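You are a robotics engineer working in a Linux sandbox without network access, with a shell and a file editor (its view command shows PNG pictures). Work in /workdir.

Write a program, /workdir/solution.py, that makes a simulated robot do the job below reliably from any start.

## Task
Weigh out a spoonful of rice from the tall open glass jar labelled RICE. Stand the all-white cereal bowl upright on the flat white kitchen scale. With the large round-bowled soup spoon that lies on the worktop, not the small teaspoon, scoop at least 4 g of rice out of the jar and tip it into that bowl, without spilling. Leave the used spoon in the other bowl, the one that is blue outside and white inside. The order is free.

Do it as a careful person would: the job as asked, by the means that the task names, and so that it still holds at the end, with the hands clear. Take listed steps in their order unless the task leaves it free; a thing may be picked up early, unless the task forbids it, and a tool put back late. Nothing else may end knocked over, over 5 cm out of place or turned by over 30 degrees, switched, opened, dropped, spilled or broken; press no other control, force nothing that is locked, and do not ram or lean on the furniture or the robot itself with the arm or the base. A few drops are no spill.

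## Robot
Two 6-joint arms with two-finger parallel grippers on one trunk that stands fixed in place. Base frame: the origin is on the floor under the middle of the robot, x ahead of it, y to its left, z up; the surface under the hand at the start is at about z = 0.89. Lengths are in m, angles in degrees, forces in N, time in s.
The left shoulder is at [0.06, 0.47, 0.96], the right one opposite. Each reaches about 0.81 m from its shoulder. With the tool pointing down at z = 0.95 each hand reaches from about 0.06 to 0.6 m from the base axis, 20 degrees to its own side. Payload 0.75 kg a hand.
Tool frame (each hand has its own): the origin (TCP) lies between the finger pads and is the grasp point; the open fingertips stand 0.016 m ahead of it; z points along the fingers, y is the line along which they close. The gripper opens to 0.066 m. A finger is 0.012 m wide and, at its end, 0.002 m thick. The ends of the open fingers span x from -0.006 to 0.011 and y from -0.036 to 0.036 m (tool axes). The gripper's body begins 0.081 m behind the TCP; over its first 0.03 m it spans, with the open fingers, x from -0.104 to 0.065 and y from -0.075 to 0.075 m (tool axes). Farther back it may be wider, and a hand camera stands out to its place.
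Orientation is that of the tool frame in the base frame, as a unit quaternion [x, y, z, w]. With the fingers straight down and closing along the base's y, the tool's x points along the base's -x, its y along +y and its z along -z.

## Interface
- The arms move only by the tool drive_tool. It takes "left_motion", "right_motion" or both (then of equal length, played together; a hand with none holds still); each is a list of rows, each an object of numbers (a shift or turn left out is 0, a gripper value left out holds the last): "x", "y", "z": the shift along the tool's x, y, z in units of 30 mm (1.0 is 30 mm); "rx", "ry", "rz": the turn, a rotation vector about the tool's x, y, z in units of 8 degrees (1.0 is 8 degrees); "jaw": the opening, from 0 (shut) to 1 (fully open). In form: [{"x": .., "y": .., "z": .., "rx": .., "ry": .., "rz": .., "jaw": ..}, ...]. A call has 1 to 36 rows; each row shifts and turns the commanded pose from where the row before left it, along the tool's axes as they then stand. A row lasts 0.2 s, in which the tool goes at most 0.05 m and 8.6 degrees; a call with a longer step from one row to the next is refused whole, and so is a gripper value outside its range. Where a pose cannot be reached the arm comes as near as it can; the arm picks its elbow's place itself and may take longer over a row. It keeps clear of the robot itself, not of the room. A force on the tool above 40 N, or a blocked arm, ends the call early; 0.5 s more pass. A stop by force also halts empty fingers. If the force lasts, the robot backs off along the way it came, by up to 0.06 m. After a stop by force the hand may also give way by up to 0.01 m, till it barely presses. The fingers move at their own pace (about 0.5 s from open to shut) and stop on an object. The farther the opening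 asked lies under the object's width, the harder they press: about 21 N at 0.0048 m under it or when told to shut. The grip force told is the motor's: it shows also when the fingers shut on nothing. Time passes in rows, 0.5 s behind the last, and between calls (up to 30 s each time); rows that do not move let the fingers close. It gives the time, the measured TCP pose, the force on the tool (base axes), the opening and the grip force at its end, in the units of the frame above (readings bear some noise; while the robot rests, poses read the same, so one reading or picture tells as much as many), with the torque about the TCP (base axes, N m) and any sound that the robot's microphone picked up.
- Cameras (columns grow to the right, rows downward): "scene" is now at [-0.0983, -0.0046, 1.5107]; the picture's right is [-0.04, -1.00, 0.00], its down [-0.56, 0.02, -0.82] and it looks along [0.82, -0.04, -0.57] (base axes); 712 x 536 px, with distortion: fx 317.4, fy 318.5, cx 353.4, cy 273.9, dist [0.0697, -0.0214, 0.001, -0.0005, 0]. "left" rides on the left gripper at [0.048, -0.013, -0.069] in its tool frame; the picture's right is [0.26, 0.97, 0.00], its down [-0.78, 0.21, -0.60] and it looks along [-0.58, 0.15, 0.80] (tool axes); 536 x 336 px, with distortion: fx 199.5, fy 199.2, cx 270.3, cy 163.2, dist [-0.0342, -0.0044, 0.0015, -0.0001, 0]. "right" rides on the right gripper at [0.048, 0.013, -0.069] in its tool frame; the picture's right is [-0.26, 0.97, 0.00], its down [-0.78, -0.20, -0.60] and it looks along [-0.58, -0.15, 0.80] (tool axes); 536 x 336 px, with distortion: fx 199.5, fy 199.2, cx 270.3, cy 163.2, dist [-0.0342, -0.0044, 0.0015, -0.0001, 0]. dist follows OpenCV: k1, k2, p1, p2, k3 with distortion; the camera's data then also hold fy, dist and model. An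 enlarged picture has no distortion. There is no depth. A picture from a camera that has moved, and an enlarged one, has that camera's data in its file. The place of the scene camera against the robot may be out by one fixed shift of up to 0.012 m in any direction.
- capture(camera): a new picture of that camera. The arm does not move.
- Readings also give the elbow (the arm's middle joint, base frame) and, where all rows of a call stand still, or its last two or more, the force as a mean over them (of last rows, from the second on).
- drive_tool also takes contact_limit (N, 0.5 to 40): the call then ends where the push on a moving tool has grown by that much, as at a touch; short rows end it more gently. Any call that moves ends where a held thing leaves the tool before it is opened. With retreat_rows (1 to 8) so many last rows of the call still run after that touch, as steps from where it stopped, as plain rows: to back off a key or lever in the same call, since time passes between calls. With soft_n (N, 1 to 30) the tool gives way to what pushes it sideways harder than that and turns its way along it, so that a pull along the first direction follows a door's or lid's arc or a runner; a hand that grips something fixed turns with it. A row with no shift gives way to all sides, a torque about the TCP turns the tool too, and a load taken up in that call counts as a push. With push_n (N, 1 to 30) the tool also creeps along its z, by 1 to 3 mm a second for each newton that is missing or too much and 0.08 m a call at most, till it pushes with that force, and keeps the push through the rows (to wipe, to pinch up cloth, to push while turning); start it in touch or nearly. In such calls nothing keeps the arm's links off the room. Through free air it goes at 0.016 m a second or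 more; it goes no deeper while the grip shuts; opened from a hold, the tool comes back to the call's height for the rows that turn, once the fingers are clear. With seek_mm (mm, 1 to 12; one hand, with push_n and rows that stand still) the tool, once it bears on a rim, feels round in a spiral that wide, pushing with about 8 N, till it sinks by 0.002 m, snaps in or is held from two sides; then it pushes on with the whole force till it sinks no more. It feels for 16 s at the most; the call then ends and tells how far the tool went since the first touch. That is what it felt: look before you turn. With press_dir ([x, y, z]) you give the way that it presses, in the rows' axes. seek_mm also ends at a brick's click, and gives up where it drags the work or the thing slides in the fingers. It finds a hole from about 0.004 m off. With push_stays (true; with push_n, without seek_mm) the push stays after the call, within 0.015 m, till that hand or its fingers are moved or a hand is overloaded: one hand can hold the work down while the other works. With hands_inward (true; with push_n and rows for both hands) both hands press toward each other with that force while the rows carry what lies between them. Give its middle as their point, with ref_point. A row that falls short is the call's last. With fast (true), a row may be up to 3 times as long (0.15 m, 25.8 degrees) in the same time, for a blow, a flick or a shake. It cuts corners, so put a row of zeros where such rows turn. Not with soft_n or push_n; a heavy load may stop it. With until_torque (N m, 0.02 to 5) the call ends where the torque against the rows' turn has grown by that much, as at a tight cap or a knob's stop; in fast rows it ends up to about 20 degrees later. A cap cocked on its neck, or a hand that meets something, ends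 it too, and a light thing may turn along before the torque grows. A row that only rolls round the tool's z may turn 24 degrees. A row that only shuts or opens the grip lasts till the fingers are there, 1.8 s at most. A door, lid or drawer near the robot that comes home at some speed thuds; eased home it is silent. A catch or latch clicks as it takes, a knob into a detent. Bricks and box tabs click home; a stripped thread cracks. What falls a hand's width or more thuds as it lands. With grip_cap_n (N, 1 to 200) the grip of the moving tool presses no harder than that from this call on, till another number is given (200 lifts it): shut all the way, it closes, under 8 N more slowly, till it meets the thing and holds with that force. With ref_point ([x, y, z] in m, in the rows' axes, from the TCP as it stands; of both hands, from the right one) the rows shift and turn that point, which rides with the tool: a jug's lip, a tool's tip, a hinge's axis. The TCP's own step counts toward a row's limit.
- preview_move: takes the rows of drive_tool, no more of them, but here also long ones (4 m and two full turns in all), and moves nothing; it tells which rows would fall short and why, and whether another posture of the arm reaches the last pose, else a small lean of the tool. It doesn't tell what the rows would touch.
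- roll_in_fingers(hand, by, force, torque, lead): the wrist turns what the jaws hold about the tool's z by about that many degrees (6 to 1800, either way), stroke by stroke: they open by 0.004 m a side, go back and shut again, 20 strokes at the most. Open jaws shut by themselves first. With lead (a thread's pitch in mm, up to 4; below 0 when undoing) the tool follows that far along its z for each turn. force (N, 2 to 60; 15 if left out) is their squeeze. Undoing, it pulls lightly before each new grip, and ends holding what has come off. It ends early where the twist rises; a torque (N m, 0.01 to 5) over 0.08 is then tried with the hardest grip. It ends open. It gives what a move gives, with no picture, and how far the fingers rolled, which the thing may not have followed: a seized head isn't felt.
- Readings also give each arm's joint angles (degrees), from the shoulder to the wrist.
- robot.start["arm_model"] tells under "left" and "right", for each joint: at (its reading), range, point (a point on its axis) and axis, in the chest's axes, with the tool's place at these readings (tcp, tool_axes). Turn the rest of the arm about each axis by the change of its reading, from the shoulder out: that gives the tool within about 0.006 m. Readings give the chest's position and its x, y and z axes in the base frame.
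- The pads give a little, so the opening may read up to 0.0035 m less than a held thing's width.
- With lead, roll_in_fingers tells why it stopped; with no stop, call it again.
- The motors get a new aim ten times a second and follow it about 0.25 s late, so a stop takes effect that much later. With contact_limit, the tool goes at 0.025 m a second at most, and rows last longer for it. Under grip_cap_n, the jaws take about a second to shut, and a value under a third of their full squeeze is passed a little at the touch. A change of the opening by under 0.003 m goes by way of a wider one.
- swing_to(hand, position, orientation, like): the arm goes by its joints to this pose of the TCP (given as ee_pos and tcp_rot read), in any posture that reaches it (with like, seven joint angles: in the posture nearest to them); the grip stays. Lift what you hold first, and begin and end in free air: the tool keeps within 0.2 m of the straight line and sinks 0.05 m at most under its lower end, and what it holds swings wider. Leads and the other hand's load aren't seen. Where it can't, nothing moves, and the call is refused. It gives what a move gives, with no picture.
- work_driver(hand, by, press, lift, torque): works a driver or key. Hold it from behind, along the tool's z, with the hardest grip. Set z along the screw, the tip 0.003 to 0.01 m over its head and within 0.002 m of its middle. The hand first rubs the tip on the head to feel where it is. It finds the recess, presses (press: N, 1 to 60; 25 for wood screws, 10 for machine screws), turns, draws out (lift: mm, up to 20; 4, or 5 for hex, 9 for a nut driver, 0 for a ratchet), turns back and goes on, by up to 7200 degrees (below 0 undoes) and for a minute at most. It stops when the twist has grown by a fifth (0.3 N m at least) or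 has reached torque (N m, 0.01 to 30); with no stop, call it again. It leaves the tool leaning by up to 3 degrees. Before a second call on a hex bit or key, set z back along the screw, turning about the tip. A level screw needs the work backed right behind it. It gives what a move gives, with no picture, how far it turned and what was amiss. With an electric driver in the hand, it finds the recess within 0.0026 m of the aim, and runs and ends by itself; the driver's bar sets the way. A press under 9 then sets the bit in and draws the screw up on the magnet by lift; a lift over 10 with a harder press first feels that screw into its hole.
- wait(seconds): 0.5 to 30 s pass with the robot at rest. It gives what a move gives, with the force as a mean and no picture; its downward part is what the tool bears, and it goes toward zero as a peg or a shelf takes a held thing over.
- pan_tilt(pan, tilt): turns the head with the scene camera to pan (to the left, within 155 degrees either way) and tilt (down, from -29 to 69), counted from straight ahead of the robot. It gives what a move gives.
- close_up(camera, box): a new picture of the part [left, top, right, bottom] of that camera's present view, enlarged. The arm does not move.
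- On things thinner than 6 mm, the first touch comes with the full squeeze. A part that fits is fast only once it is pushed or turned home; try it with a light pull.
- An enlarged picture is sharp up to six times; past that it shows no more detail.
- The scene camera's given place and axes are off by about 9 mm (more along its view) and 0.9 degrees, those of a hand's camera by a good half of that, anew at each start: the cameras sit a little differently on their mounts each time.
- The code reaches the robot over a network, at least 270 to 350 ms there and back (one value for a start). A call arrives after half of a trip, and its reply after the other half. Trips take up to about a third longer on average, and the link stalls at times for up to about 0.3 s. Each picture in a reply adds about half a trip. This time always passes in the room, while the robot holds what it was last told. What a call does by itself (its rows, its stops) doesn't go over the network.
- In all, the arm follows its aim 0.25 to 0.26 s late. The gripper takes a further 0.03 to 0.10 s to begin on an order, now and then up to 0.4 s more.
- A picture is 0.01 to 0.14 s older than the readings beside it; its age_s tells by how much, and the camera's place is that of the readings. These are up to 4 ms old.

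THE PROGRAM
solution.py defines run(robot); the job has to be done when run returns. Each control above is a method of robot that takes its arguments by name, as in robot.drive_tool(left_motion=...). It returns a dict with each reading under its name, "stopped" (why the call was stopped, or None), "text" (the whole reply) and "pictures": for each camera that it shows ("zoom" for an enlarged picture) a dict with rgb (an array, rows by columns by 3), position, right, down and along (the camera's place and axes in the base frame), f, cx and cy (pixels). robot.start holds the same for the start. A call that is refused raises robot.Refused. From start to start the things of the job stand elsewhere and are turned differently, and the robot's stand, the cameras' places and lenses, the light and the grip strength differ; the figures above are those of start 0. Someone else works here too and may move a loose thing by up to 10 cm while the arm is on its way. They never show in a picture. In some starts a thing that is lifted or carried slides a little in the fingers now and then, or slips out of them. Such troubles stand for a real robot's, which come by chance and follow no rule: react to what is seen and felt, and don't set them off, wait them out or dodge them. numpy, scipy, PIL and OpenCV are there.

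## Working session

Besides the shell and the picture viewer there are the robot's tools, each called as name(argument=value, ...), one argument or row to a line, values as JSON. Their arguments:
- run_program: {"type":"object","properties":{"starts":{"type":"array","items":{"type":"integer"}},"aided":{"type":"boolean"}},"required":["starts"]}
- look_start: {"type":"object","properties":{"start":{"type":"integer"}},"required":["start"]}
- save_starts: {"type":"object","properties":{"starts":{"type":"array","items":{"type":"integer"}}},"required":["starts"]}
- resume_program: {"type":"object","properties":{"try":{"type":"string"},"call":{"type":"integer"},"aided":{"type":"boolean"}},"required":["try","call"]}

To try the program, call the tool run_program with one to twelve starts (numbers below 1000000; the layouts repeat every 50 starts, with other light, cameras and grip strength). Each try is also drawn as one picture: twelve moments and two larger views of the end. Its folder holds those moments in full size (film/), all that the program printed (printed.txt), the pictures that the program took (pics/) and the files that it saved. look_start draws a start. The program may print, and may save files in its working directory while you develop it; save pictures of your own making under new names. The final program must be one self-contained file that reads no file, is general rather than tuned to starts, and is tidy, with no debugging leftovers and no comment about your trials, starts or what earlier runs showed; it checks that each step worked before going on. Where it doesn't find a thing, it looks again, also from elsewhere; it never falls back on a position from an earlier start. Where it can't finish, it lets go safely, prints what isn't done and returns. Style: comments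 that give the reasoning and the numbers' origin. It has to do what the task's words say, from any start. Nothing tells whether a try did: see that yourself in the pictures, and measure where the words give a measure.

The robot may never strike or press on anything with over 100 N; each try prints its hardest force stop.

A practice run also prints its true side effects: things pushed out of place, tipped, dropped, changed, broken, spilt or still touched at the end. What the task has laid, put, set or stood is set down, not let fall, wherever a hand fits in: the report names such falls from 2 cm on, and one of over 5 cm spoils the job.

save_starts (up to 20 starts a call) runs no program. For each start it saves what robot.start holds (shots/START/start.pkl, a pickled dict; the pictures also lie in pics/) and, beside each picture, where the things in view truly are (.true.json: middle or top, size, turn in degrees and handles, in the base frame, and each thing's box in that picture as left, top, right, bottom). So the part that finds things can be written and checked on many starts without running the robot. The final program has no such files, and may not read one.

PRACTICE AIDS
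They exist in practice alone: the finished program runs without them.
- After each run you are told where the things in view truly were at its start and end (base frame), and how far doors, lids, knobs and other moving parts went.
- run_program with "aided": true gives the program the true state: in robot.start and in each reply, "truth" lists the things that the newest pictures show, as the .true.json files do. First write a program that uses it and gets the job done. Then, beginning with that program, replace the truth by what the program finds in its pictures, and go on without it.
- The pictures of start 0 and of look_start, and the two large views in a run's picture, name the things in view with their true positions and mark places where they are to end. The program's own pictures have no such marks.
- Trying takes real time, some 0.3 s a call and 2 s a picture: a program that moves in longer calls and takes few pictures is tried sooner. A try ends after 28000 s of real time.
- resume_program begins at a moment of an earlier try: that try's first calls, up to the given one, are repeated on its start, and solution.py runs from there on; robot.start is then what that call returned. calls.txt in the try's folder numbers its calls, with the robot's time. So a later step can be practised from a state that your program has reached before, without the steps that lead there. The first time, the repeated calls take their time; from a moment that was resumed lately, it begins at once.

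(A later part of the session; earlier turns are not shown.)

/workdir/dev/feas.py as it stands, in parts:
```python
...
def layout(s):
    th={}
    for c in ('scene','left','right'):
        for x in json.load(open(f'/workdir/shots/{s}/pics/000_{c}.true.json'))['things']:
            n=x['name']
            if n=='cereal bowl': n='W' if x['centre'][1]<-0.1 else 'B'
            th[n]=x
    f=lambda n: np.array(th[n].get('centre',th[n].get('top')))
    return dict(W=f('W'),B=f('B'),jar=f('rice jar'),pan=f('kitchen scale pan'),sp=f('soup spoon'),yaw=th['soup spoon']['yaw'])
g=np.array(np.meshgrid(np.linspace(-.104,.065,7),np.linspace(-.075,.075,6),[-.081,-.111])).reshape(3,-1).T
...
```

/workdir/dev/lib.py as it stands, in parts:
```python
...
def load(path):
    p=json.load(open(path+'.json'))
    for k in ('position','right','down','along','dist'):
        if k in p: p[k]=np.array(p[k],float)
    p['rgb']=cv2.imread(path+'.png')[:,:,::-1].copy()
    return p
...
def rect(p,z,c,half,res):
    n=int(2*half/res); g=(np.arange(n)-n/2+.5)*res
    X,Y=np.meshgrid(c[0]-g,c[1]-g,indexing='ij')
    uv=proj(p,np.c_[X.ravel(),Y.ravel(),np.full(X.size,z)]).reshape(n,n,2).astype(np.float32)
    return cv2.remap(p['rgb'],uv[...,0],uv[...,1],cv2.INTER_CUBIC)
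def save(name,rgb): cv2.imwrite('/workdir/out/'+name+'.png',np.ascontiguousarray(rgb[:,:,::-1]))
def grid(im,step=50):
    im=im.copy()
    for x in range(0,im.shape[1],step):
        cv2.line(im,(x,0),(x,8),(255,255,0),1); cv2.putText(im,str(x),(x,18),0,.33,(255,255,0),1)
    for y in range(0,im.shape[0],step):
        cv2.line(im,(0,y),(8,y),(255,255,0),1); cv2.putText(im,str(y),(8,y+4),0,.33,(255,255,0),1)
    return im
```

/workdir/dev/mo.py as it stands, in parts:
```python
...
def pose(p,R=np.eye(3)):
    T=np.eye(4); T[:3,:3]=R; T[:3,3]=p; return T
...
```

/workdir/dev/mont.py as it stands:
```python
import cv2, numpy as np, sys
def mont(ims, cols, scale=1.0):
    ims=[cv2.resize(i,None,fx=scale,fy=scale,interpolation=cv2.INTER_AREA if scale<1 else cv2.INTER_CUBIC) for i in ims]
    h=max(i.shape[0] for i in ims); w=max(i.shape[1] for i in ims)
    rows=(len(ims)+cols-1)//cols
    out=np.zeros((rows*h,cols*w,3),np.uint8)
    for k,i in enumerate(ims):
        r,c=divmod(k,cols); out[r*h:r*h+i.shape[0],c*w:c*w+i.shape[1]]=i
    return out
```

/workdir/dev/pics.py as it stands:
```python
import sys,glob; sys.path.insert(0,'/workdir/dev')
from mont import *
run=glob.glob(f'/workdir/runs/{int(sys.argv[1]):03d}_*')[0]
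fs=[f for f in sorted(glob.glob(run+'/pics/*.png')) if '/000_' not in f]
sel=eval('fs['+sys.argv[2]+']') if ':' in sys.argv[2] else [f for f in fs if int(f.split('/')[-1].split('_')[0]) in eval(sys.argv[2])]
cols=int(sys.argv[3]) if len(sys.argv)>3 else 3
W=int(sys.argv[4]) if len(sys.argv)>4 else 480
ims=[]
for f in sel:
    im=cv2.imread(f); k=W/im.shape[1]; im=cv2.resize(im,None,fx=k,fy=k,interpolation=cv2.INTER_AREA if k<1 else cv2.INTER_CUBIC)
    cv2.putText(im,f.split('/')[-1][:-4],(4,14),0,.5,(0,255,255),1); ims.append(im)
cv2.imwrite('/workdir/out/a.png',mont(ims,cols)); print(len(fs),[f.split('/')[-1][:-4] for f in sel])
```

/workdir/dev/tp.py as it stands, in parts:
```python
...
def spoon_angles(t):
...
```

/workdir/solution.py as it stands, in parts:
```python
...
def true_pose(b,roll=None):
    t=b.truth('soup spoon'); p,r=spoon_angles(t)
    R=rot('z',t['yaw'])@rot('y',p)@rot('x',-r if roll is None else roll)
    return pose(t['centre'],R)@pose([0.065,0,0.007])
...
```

View /workdir/out/a.png

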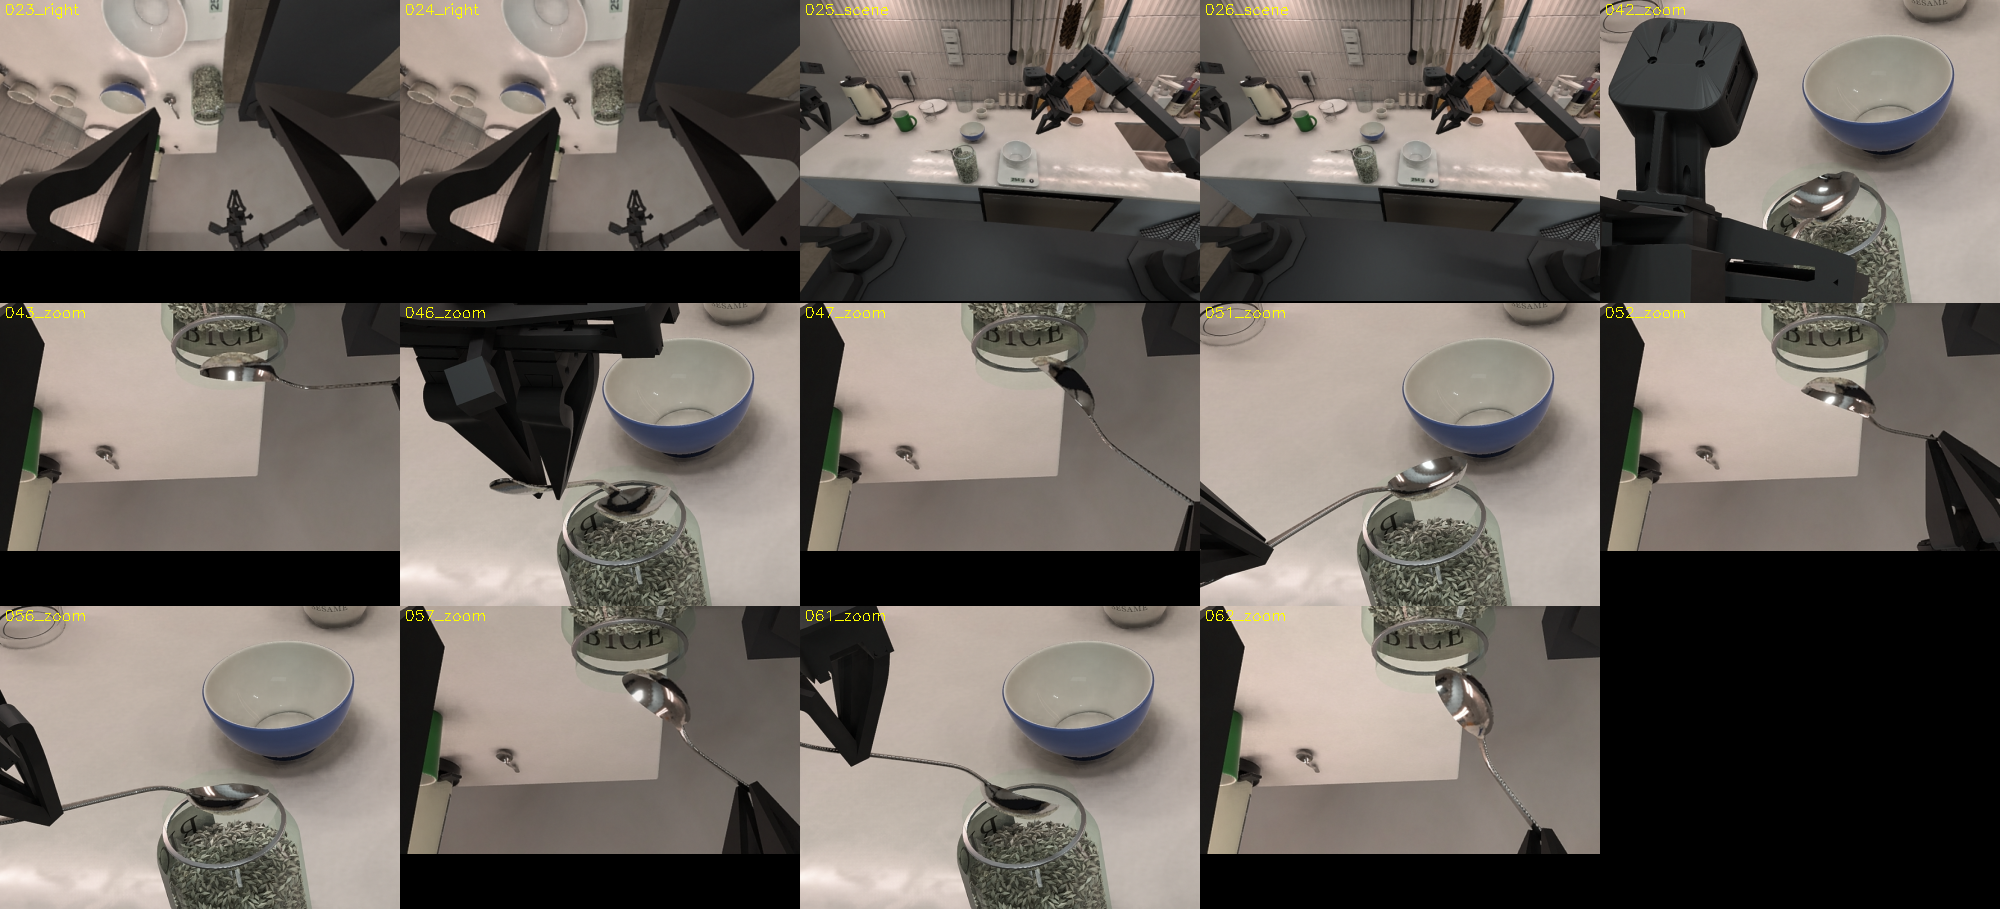

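```bash
mkdir -p /workdir/dev/src; cd /workdir/dev; cat > vis.py <<'E'
import cv2
import numpy as np
from scipy.spatial.transform import Rotation

inv = np.linalg.inv
norm = np.linalg.norm
RNG = np.random.default_rng(0)
TABLE = 0.89

def rot(axis, degrees):
    if isinstance(axis, str):
        axis = np.eye(3)["xyz".index(axis)]
    T = np.eye(4)
    T[:3, :3] = Rotation.from_rotvec(np.multiply(axis, degrees), degrees=True).as_matrix()
    return T

def shift(*xyz):
    T = np.eye(4)
    T[:3, 3] = np.hstack(xyz)
    return T

def turn_of(T):
    return Rotation.from_matrix(T[:3, :3]).as_rotvec(degrees=True)

def apply(T, points):
    return np.asarray(points) @ T[:3, :3].T + T[:3, 3]

def unit(v):
    return v / norm(v, axis=-1, keepdims=True)

class View:
    def __init__(self, picture, fix=np.eye(4)):
        axes = np.c_[picture["right"], picture["down"], picture["along"]]
        self.read = shift(picture["position"])
        self.read[:3, :3] = Rotation.from_matrix(axes).as_matrix()
        self.pose = self.read @ fix
        f, cx, cy = picture["f"], picture["cx"], picture["cy"]
        self.rgb = np.asarray(picture["rgb"])
        self.f, self.centre = f, np.array([cx, cy])
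        if np.any(picture.get("dist", 0)):
            lens = np.array([[f, 0, cx], [0, picture.get("fy", f), cy], [0, 0, 1]])
            self.f, self.centre = 2 * f, 2 * self.centre
            plain = np.array([[2 * f, 0, 2 * cx], [0, 2 * f, 2 * cy], [0, 0, 1]])
            size = (2 * self.rgb.shape[1], 2 * self.rgb.shape[0])
            maps = cv2.initUndistortRectifyMap(lens, np.array(picture["dist"], float), None, plain, size, cv2.CV_32FC1)
            self.rgb = cv2.remap(self.rgb, *maps, cv2.INTER_CUBIC, borderMode=cv2.BORDER_REPLICATE)
        self.fields = {}

    def pixels(self, points):
        p = apply(inv(self.pose), points)
        return self.centre + self.f * p[..., :2] / np.maximum(p[..., 2:], 1e-3)

    def colours(self, points):
        uv = self.pixels(points).astype(np.float32)
        return cv2.remap(self.rgb, uv.reshape(-1, uv.shape[-2], 2), None, cv2.INTER_LINEAR).reshape(*uv.shape[:-1], 3).astype(float)

    def edges(self):
        image = cv2.GaussianBlur(self.rgb.astype(np.float32), (0, 0), P['sig'])
        gx, gy = (cv2.Sobel(image, -1, *d, scale=1 / 8) for d in ((1, 0), (0, 1)))
        c, s = (gx * gx - gy * gy).mean(2), (2 * gx * gy).mean(2)
        power = np.hypot(c, s) + 1e-9
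        half = np.arctan2(s, c) / 2
        v, u = np.indices(power.shape, np.float32)
        crest = np.ones(power.shape, bool)
        for side in (1, -1):
            crest &= power >= cv2.remap(power, u + side * np.cos(half), v + side * np.sin(half), cv2.INTER_LINEAR)
        faint = P['k'] * np.sqrt(np.percentile(power, 30)) + P['rel'] * image.mean(2)
        weight = crest / (power + faint ** 2)
        return np.dstack([-c * weight, -s * weight]).astype(np.float32)

    def field(self, blur):
        level = max(0, round(2 * np.log2(blur / 1.2)))
        if not self.fields:
            self.fields[None] = self.edges()
        if level not in self.fields:
            sigma = 1.2 * 2 ** (level / 2)
            self.fields[level] = cv2.GaussianBlur(self.fields[None], (0, 0), sigma) * (2.5 * sigma)
        return self.fields[level]

    def trace(self, poses, curve):
        local = (inv(self.pose) @ poses).astype(np.float32)
        p = local[:, :3, :3] @ curve[:, :3].T.astype(np.float32) + local[:, :3, 3:]
        d = local[:, :3, :3] @ curve[:, 3:].T.astype(np.float32)
        depth = np.maximum(p[:, 2], 1e-3)
        x, y = p[:, 0] / depth, p[:, 1] / depth
        return x, y, d[:, 0] - x * d[:, 2], d[:, 1] - y * d[:, 2], depth

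    def support(self, poses, curve, blur):
        x, y, dx, dy, depth = self.trace(poses, curve)
        field = self.field(blur * self.f / np.median(depth[:, 0]))
        u, v = (self.f * x + self.centre[0]).astype(np.float32), (self.f * y + self.centre[1]).astype(np.float32)
        e = cv2.remap(field, u, v, cv2.INTER_LINEAR)
        return np.minimum(((dx * dx - dy * dy) * e[..., 0] + 2 * dx * dy * e[..., 1]) / (dx * dx + dy * dy + 1e-12), 1)

P = dict(sig=1.2, k=4, rel=0.004)

def ring(radius, z=0.0, n=48):
    a = np.linspace(0, 2 * np.pi, n, endpoint=False)
    return np.c_[radius * np.cos(a), radius * np.sin(a), np.full(n, z)]

def along(points, step, closed=False):
    """Evenly spaced points on a line, each with its direction: rows of six numbers."""
    if closed:
        points = np.r_[points, points[:1]]
    s = np.r_[0, np.cumsum(norm(np.diff(points, axis=0), axis=1))]
    t = np.linspace(0, s[-1], max(2, round(s[-1] / step) + 1))
    p = np.column_stack([np.interp(t, s, c) for c in points.T])
    return np.c_[(p[1:] + p[:-1]) / 2, unit(np.diff(p, axis=0))]

def outline(points, eye, step):
    ahead = unit(points.mean(0) - eye)
    right = unit(np.cross(ahead, (0.3, 0.5, 0.81)))
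    d = points - eye
    flat = np.c_[d @ right, d @ np.cross(ahead, right)] / (d @ ahead)[:, None]
    return along(points[cv2.convexHull(flat.astype(np.float32) * 1000, returnPoints=False)[:, 0]], step, True)

def strip(curve, eye, half_width, half_height):
    across = unit(np.cross(curve[:, :3] - eye, curve[:, 3:]))
    level = unit(np.cross((0, 0, 1), curve[:, 3:]))
    k = (across * level).sum(1) ** 2
    half = np.sqrt(half_width ** 2 * k + half_height ** 2 * (1 - k))[:, None]
    return np.vstack([np.c_[curve[:, :3] + side * half * across, curve[:, 3:]] for side in (1, -1)])

def varied(T, steps):
    out = np.tile(T, (len(steps), 1, 1))
    out[:, :3, 3] += steps[:, :3] @ T[:3, :3].T
    out[:, :3, :3] = T[:3, :3] @ Rotation.from_rotvec(steps[:, 3:], degrees=True).as_matrix()
    return out

def fit(views, shape, guess, spread, coarse=0.004, fine=0.0008, tries=12000, keep=60, allowed=None):
    """-> list of (score, pose), best first."""
    spread = np.array(spread, float)

    def curves_at(T):
        return [shape(apply(inv(T), v.pose[:3, 3])) for v in views]

    def score(steps, curves, blur):
        out = []
        for part in np.array_split(steps, 1 + len(steps) // 4000):
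            poses = varied(guess, part)
            s = np.mean([v.support(poses, c, blur).mean(1) for v, c in zip(views, curves)], axis=0)
            out.append(s - (np.abs(part) > spread + 1e-9).any(1))
        return np.concatenate(out)

    def climb(steps, curves, blurs, children):
        tiny = np.r_[[1e-4] * 3, [0.05] * 3]
        poses = varied(guess, steps[0] + np.r_[np.zeros((1, 6)), np.diag(tiny)])
        slopes = []
        for v, c in zip(views, curves):
            x, y, dx, dy, depth = v.trace(poses, c)
            slopes.append(((x[1:] - x[0]) * dy[0] - (y[1:] - y[0]) * dx[0]) * depth[0] / np.hypot(dx[0], dy[0]) / tiny[:, None] * spread[:, None])
        J = np.hstack(slopes)
        for blur in blurs:
            root = np.linalg.cholesky(inv(J @ J.T / J.shape[1] / blur ** 2 + 9 * np.eye(6)))
            size = RNG.choice([0.15, 0.3, 0.6], (len(steps), children, 1))
            size[:, 0] = 0
            tried = steps[:, None] + size * (RNG.standard_normal((len(steps), children, 6)) @ root.T) * spread
            s = score(tried.reshape(-1, 6), curves, blur).reshape(len(steps), children)
            steps = tried[np.arange(len(steps)), s.argmax(1)]
        order = np.argsort(-s.max(1))
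        return steps[order], s.max(1)[order]

    def distinct(steps, count, apart):
        marks = np.c_[steps[:, :3], 0.04 * np.sin(np.radians(steps[:, 3:])), 0.04 * np.cos(np.radians(steps[:, 5]))]
        chosen, left = [], np.arange(len(steps))
        while len(left) and len(chosen) < count:
            chosen.append(left[0])
            left = left[norm(marks[left] - marks[left[0]], axis=1) > apart]
        return steps[chosen]

    curves = curves_at(guess)
    steps = RNG.uniform(-1, 1, (tries, 6)) * spread
    steps = distinct(steps[np.argsort(-score(steps, curves, coarse))[:40 * keep]], keep, 2 * coarse)
    steps, _ = climb(steps, curves, np.geomspace(coarse, max(fine, coarse / 3), 10), 24)
    found = []
    for step in distinct(steps, 6, 2 * coarse):
        step = step[None]
        for blurs in (np.geomspace(max(fine, coarse / 2), fine, 6), [fine] * 4):
            step, s = climb(step, curves_at(varied(guess, step)[0]), blurs, 100)
        found.append((float(s[0]), varied(guess, step)[0]))
    return sorted(found, key=lambda f: -f[0])

SP = dict(a=0.0235, b=0.0225, depth=0.0105, tilt=9.0,
          x=[-0.024, -0.030, -0.037, -0.045, -0.060, -0.080, -0.100, -0.120, -0.135, -0.150],
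          z=[-0.004, -0.001, 0.002, 0.002, -0.001, -0.006, -0.010, -0.013, -0.013, -0.009],
          w=[0.004, 0.003, 0.003, 0.003, 0.003, 0.0036, 0.0045, 0.0055, 0.006, 0.0055], t=0.0013)

def spoon_shape(eye, rear=-0.15, step=0.004):
    S = SP
    dish = np.vstack([ring(np.sqrt(1 - k * k) if 0 else np.sqrt(1 - k ** S.get('p', 1.3)), -k) for k in (0, 0.2, 0.45, 0.7, 0.9, 0.99)]) * (S['a'], S['b'], S['depth'])
    dish = apply(rot('y', -S['tilt']), dish)
    sil = outline(dish, eye, step)
    lip = along(dish[:48], step, True)
    near = norm(lip[:, None, :3] - sil[None, :, :3], axis=2).min(1) > 0.003
    line = along(np.c_[S['x'], np.zeros(len(S['x'])), S['z']], step)
    line = line[line[:, 0] > rear]
    return np.r_[sil, lip[near], strip(line, eye, np.interp(-line[:, 0], -np.array(S['x']), S['w']), S['t'])]

BP = dict(r=0.0630, t=0.0012, rs=[0.064, 0.0625, 0.058, 0.050, 0.040, 0.030], zs=[0, -0.01, -0.022, -0.036, -0.047, -0.054])
def bowl_shape(eye, step=0.008):
    body = outline(np.vstack([ring(r, z) for r, z in zip(BP['rs'], BP['zs'])]), eye, step)
    return np.r_[strip(along(ring(BP['r']), step, True), eye, BP['t'], BP['t']), body[body[:, 2] < -0.004]]

JP = dict(r=0.035, t=0.0012)
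def jar_shape(eye, step=0.005):
    return strip(along(ring(JP['r']), step, True), eye, JP['t'], JP['t'])

def draw(view, shape, T, colour=(255, 255, 0), im=None, k=1):
    im = cv2.resize(view.rgb, None, fx=k, fy=k, interpolation=cv2.INTER_CUBIC) if im is None else im
    for u, v in (view.pixels(apply(T, shape(apply(inv(T), view.pose[:3, 3]))[:, :3])) + .5) * k - .5:
        if abs(u) < 1e4 and abs(v) < 1e4: cv2.circle(im, (int(u * 16), int(v * 16)), 14, colour, -1, cv2.LINE_AA, 4)
    return im
E
cat > t1.py <<'E'
from vis import *
from lib import load,save
from mont import mont
import time
np.set_printoptions(precision=4,suppress=True,linewidth=200)
ims=[]
for n in ('012_start4/pics/051_zoom','012_start4/pics/052_zoom','015_start4/pics/113_zoom','015_start4/pics/130_zoom'):
    v=View(load('/workdir/runs/'+n)); e=v.edges(); m=norm(e,axis=2)
    ims+= [v.rgb, np.uint8(np.dstack([m]*3)*255)]
save('a',mont(ims,4,0.7))
E
python3 t1.py
```

```text
(no output)
```

View /workdir/out/a.png

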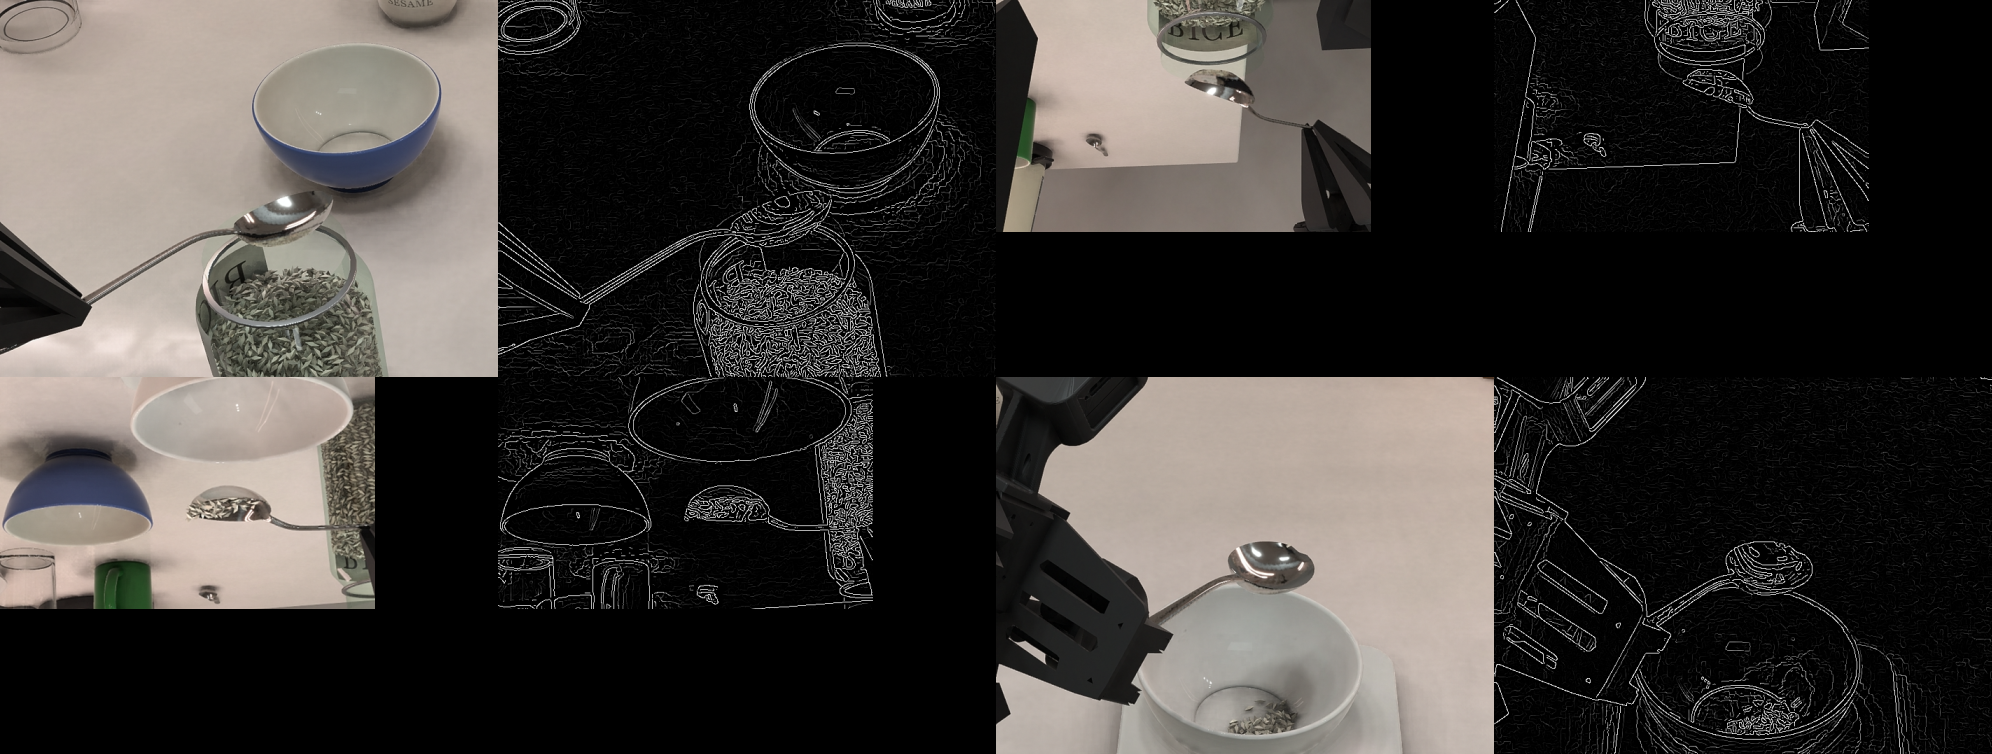

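```bash
cd /workdir/dev; cat > t2.py <<'E'
from vis import *
from lib import load,save,rect,grid
from mont import mont
import time,pickle,glob,json
np.set_printoptions(precision=4,suppress=True,linewidth=200)
p=load('/workdir/runs/015_start4/pics/133_zoom'); print({k:v for k,v in p.items() if k!='rgb'})
print({k:v for k,v in load('/workdir/runs/015_start4/pics/132_scene').items() if k!='rgb'})
ims=[grid(rect(p,0.908,(0.39,-0.02),0.14,0.0004))]
for f in sorted(glob.glob('/workdir/runs/00[578]*/pics/*.png')): print(f[14:],end=' ')
save('b',mont(ims,1))
E
python3 t2.py; cd ..; python3 dev/pics.py 8 0: 6 330
```

```text
{'position': array([-0.1086,  0.0086,  1.4913]), 'right': array([ 0.0871, -0.9962,  0.    ]), 'down': array([-0.7055, -0.0617, -0.706 ]), 'along': array([ 0.7034,  0.0615, -0.7082]), 'f': 1803.0, 'cx': 194.2, 'cy': 1.5, 'age_s': 0.047}
{'position': array([-0.1086,  0.0086,  1.4913]), 'right': array([ 0.0871, -0.9962,  0.    ]), 'down': array([-0.7055, -0.0617, -0.706 ]), 'along': array([ 0.7034,  0.0615, -0.7082]), 'f': 300.2, 'cx': 353.4, 'cy': 273.9, 'fy': 301.3, 'dist': array([ 0.0697, -0.0214,  0.001 , -0.0005,  0.    ]), 'model': 'radial', 'age_s': 0.038}
005_start1/pics/000_left.png 005_start1/pics/000_right.png 005_start1/pics/000_scene.png 005_start1/pics/005_scene.png 005_start1/pics/006_zoom.png 005_start1/pics/007_zoom.png 005_start1/pics/008_zoom.png 005_start1/pics/009_zoom.png 005_start1/pics/011_left.png 005_start1/pics/013_zoom.png 005_start1/pics/016_left.png 005_start1/pics/017_zoom.png 007_start1/pics/000_left.png 007_start1/pics/000_right.png 007_start1/pics/000_scene.png 007_start1/pics/003_scene.png 007_start1/pics/007_left.png 007_start1/pics/009_left.png 007_start1/pics/011_left.png 007_start1/pics/013_zoom.png 007_start1/pics/015_left.png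 007_start1/pics/017_left.png 007_start1/pics/022_right.png 007_start1/pics/025_zoom.png 007_start1/pics/026_zoom.png 007_start1/pics/027_left.png 007_start1/pics/030_zoom.png 007_start1/pics/034_zoom.png 007_start1/pics/037_zoom.png 007_start1/pics/038_zoom.png 007_start1/pics/039_left.png 007_start1/pics/043_zoom.png 007_start1/pics/046_zoom.png 007_start1/pics/047_zoom.png 007_start1/pics/048_left.png 007_start1/pics/052_zoom.png 007_start1/pics/055_zoom.png 007_start1/pics/059_zoom.png 007_start1/pics/060_zoom.png 007_start1/pics/061_left.png 007_start1/pics/065_zoom.png 007_start1/pics/069_zoom.png 007_start1/pics/074_zoom.png 008_start4/pics/000_left.png 008_start4/pics/000_right.png 008_start4/pics/000_scene.png 008_start4/pics/003_scene.png 008_start4/pics/005_right.png 008_start4/pics/009_right.png 008_start4/pics/012_right.png 008_start4/pics/015_right.png 008_start4/pics/016_zoom.png 008_start4/pics/018_zoom.png 008_start4/pics/022_zoom.png 008_start4/pics/029_right.png 008_start4/pics/031_zoom.png 008_start4/pics/037_left.png 008_start4/pics/040_left.png 008_start4/pics/041_zoom.png 008_start4/pics/048_zoom.png 008_start4/pics/049_zoom.png 008_start4/pics/053_zoom.png 008_start4/pics/054_zoom.png 008_start4/pics/058_zoom.png 008_start4/pics/059_zoom.png 008_start4/pics/062_zoom.png 008_start4/pics/064_zoom.png 008_start4/pics/067_zoom.png 008_start4/pics/068_zoom.png 23 ['003_scene', '005_right', '009_right', '012_right', '015_right', '016_zoom', '018_zoom', '022_zoom', '029_right', '031_zoom', '037_left', '040_left', '041_zoom', '048_zoom', '049_zoom', '053_zoom', '054_zoom', '058_zoom', '059_zoom', '062_zoom', '064_zoom', '067_zoom', '068_zoom']
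```

View /workdir/out/b.png

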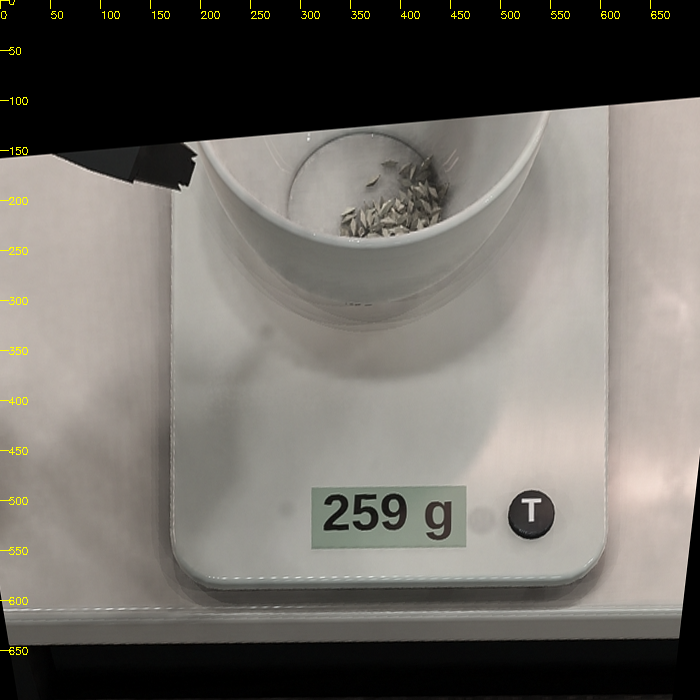

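View /workdir/out/a.png

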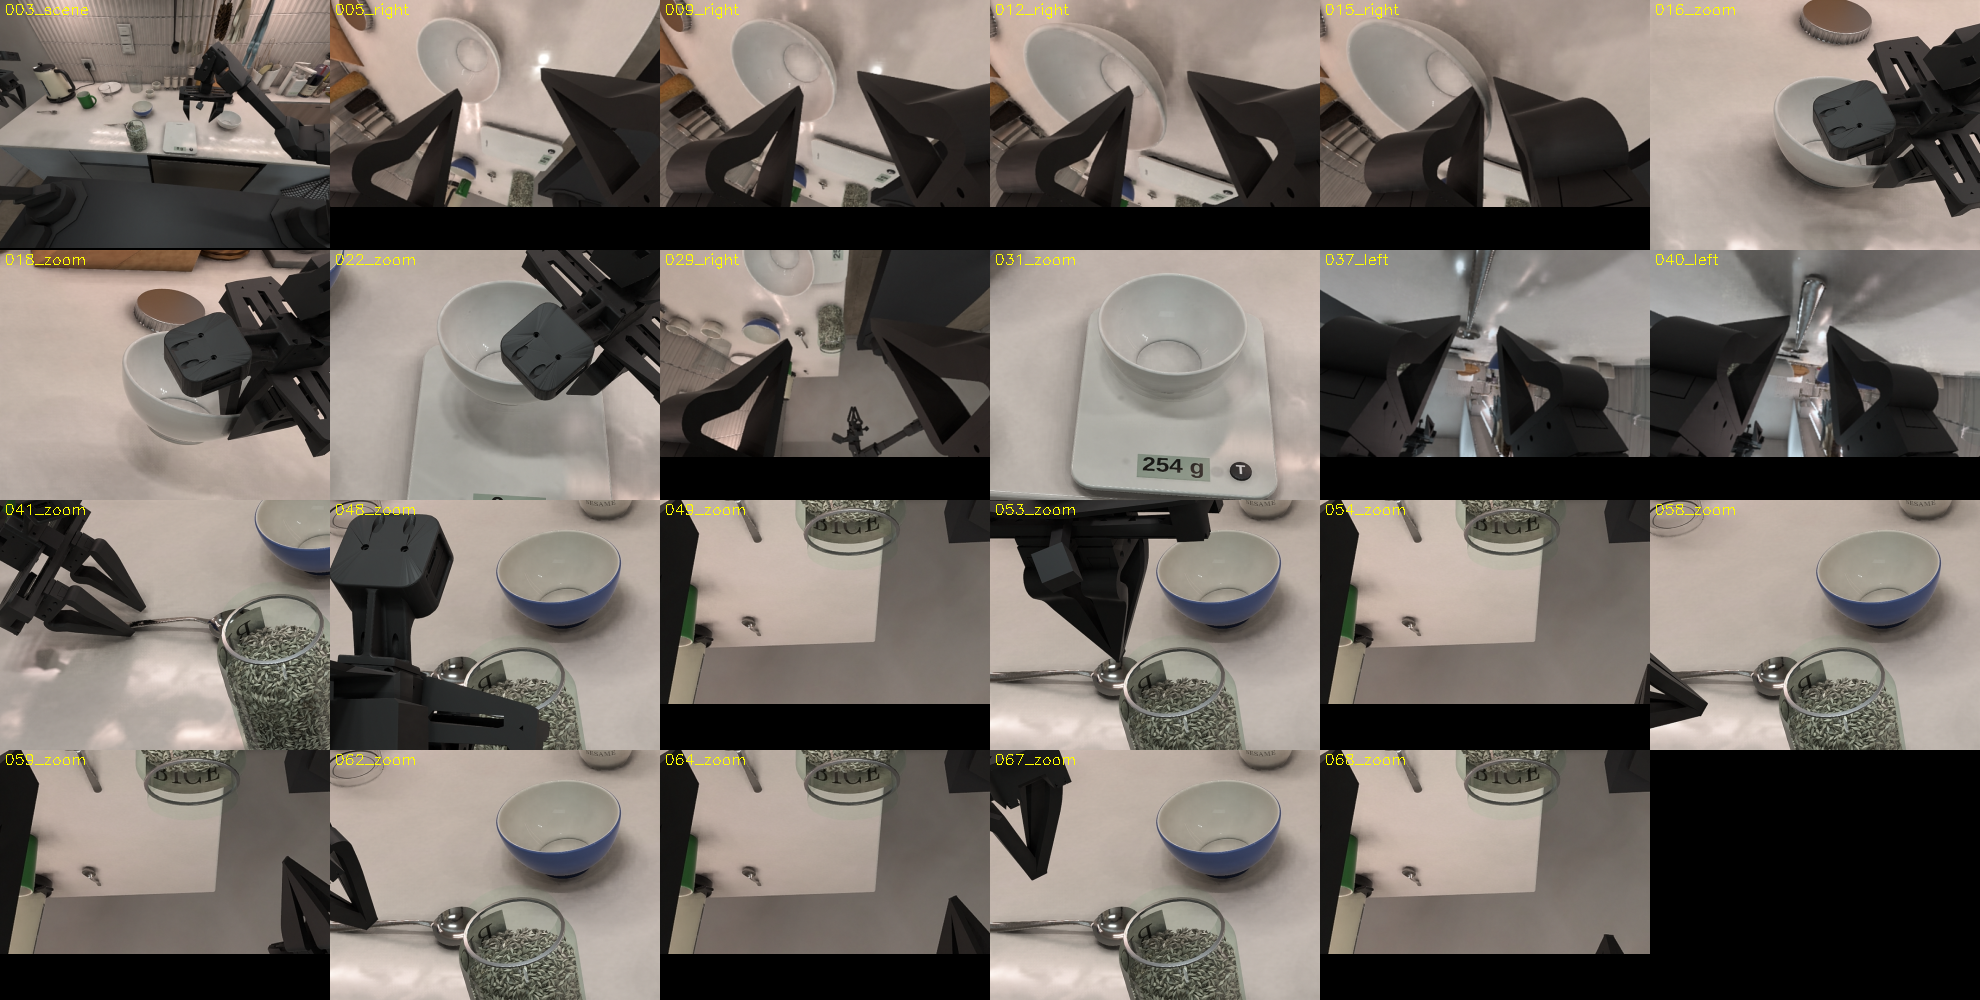

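View /workdir/out/a.png

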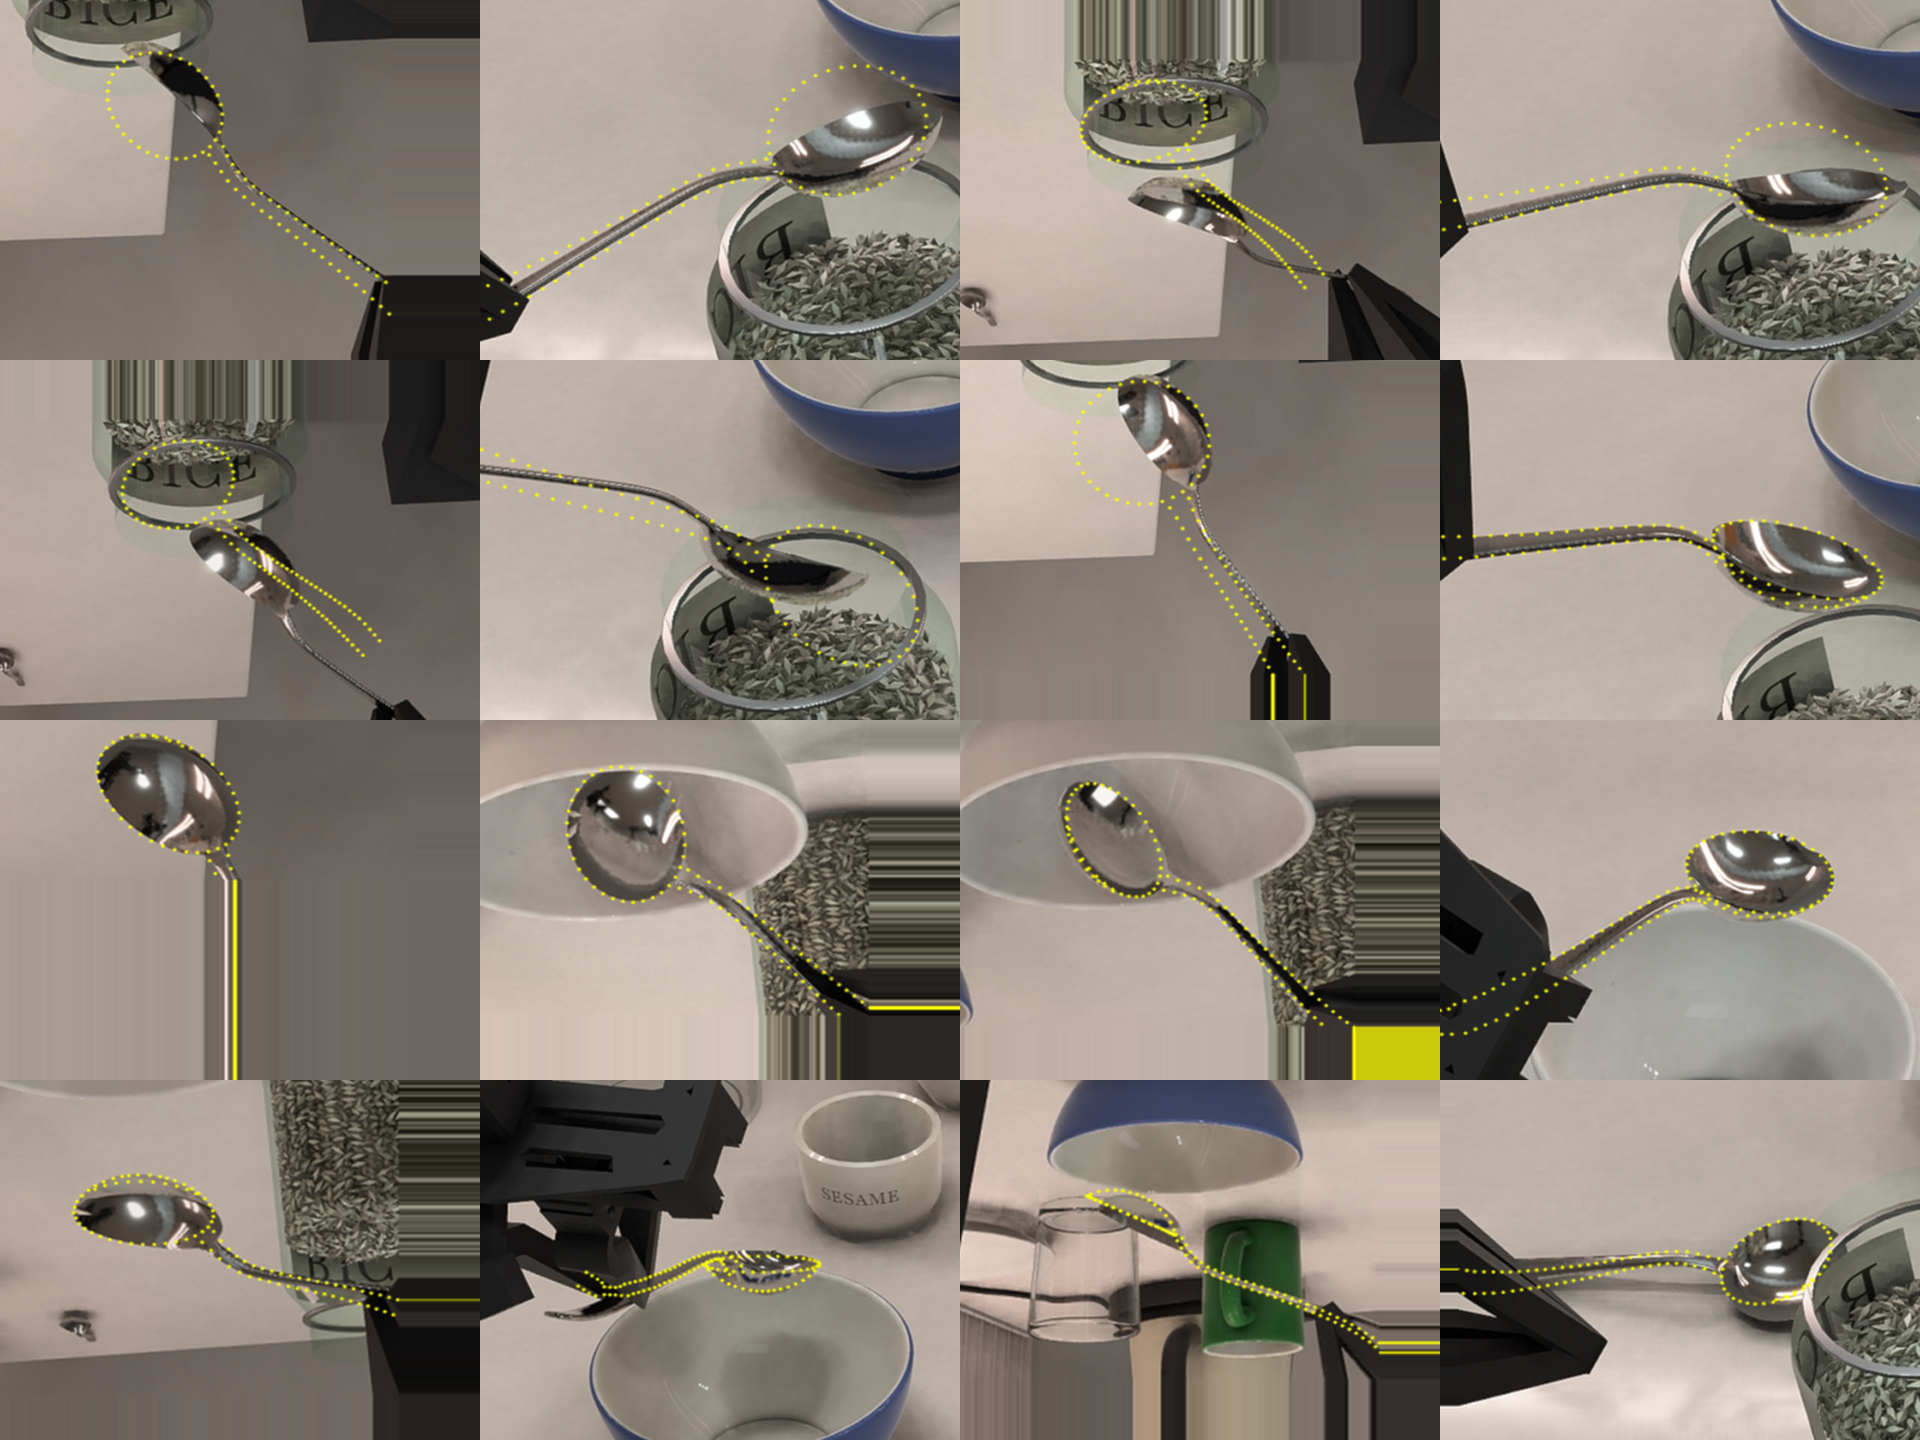

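```bash
cd /workdir/dev; cat > t4.py <<'E'
from t3 import *
from scipy.optimize import minimize
import vis
want={12:[47,51,52,56,57,61,62],14:[71,76,80,84],15:[124,127,130,131,141,142,152],8:[58]}
data=[]
for run,ns in want.items():
    for f,l in pics(run):
        if int(f.split('/')[-1][:3]) in ns:
            v=View(load(f)); T=true_pose(l['r']['truth'])
            if run==12:
                r=spoon_angles([t for t in l['r']['truth'] if t['name']=='soup spoon'][0])[1]
                T=T@rot('x',-2*r if r>20 else -r)
            sp=.02 if l['kw']['camera']=='scene' else .045
            T=fit([v],lambda e:spoon_shape(e,-.09),T,[sp]*3+[10,6,6],tries=30000)[0][1]
            data.append([f,v,T])
for n in ('005_start1/pics/011_left','005_start1/pics/016_left','005_start1/pics/013_zoom','005_start1/pics/017_zoom','007_start1/pics/007_left'):
    v=View(load('/workdir/runs/'+n)); T=shift(.498,.373,.906)@rot('z',-100)@shift(.065,0,0)
    s,T=fit([v],spoon_shape,T,[.03,.03,.015,6,6,8],tries=30000)[0]; print(n,s)
    if s>.5: data.append([n,v,T])
keys=['a','b','depth','tilt','t','p']; SP['p']=1.3
def get(): return np.r_[[SP[k] for k in keys],SP['z'],SP['w']]
def put(x):
    for k,a in zip(keys,x): SP[k]=a
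    SP['z']=list(x[6:16]); SP['w']=list(x[16:26])
sc=np.r_[5e-4,0,5e-4,1.5,2e-4,.15,[5e-4]*10,[3e-4]*10]
def total(bl): return np.mean([v.support(T[None],spoon_shape(apply(inv(T),v.pose[:3,3]),step=.002),bl).mean() for f,v,T in data])
for it,bl in enumerate([.0012,.001,.0008,.0006,.0005,.0005,.0005]):
    x=get(); best=total(bl)
    for rep in range(2):
      for i in range(len(x)):
        for d in (1,-1,.4,-.4):
            y=x.copy(); y[i]+=d*sc[i]; put(y); s=total(bl)
            if s>best: best=s;x=y;break
    put(x)
    for d in data: d[2]=fit([d[1]],spoon_shape,d[2],[.004]*3+[3]*3,coarse=.001,fine=bl,tries=300,keep=3)[0][1]
    print(it,round(best,3),x[:6],'\n',x[6:16],x[16:])
ims=[]
for f,v,T in data:
    im=draw(v,spoon_shape,T,k=1); u,w=v.pixels(apply(T,[-.05,0,0])).astype(int)
    ims.append(cv2.getRectSubPix(im,(440,300),(float(u),float(w))))
save('a',mont(ims,4,1.1))
E
time python3 t4.py
```

```text
005_start1/pics/011_left 0.6124770641326904
005_start1/pics/016_left 0.5208402872085571
005_start1/pics/013_zoom 0.12618130445480347
005_start1/pics/017_zoom 0.6861375570297241
007_start1/pics/007_left 0.5270215272903442
0 0.642 [0.0237 0.0225 0.0115 8.4    0.0009 1.21  ] 
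 [-0.0033 -0.0003  0.0015  0.0018 -0.0008 -0.0053 -0.011  -0.014  -0.0125 -0.0092] [0.004  0.0024 0.0024 0.0024 0.0024 0.003  0.0043 0.0055 0.0054 0.0049]
1 0.629 [0.0237 0.0225 0.0115 8.4    0.0005 1.21  ] 
 [-0.003  -0.0003  0.001   0.0016 -0.001  -0.0053 -0.0105 -0.0145 -0.0123 -0.009 ] [0.0034 0.0027 0.0018 0.0018 0.0026 0.0028 0.0043 0.0053 0.005  0.0052]
2 0.596 [0.0237 0.0225 0.0118 8.4    0.0001 1.21  ] 
 [-0.0035 -0.001   0.0005  0.0012 -0.0008 -0.0055 -0.0102 -0.015  -0.0123 -0.0095] [0.0036 0.0024 0.0015 0.0018 0.002  0.0031 0.0042 0.0053 0.0052 0.0046]
3 0.534 [0.0237 0.0225 0.0118 8.4    0.     1.21  ] 
 [-0.0035 -0.0012  0.0003  0.0014 -0.0008 -0.0055 -0.0102 -0.015  -0.0123 -0.0095] [0.0039 0.0021 0.0013 0.0019 0.0023 0.003  0.0042 0.0053 0.0049 0.004 ]
4 0.5 [0.0237 0.0225 0.0115 8.4    0.     1.21  ] 
 [-0.0037 -0.0014  0.0003  0.0014 -0.0008 -0.0057 -0.0102 -0.015  -0.0125 -0.0088] [0.0038 0.0015 0.0013 0.002  0.0026 0.0034 0.0041 0.0053 0.0049 0.0034]
5 0.505 [0.0237 0.0225 0.0115 8.4    0.     1.21  ] 
 [-0.0037 -0.0016  0.0001  0.0012 -0.0008 -0.0057 -0.0102 -0.0155 -0.0123 -0.009 ] [0.0033 0.0021 0.0011 0.002  0.0026 0.0035 0.0043 0.0054 0.0046 0.0033]
6 0.51 [0.0239 0.0225 0.0115 8.4    0.     1.21  ] 
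 [-0.0039 -0.0018  0.0001  0.0012 -0.0008 -0.0057 -0.0102 -0.0157 -0.0123 -0.009 ] [0.0036 0.0027 0.0008 0.0022 0.0026 0.0035 0.0043 0.0054 0.0044 0.003 ]
real	1m53.298s
user	1m50.594s
sys	0m3.162s
```

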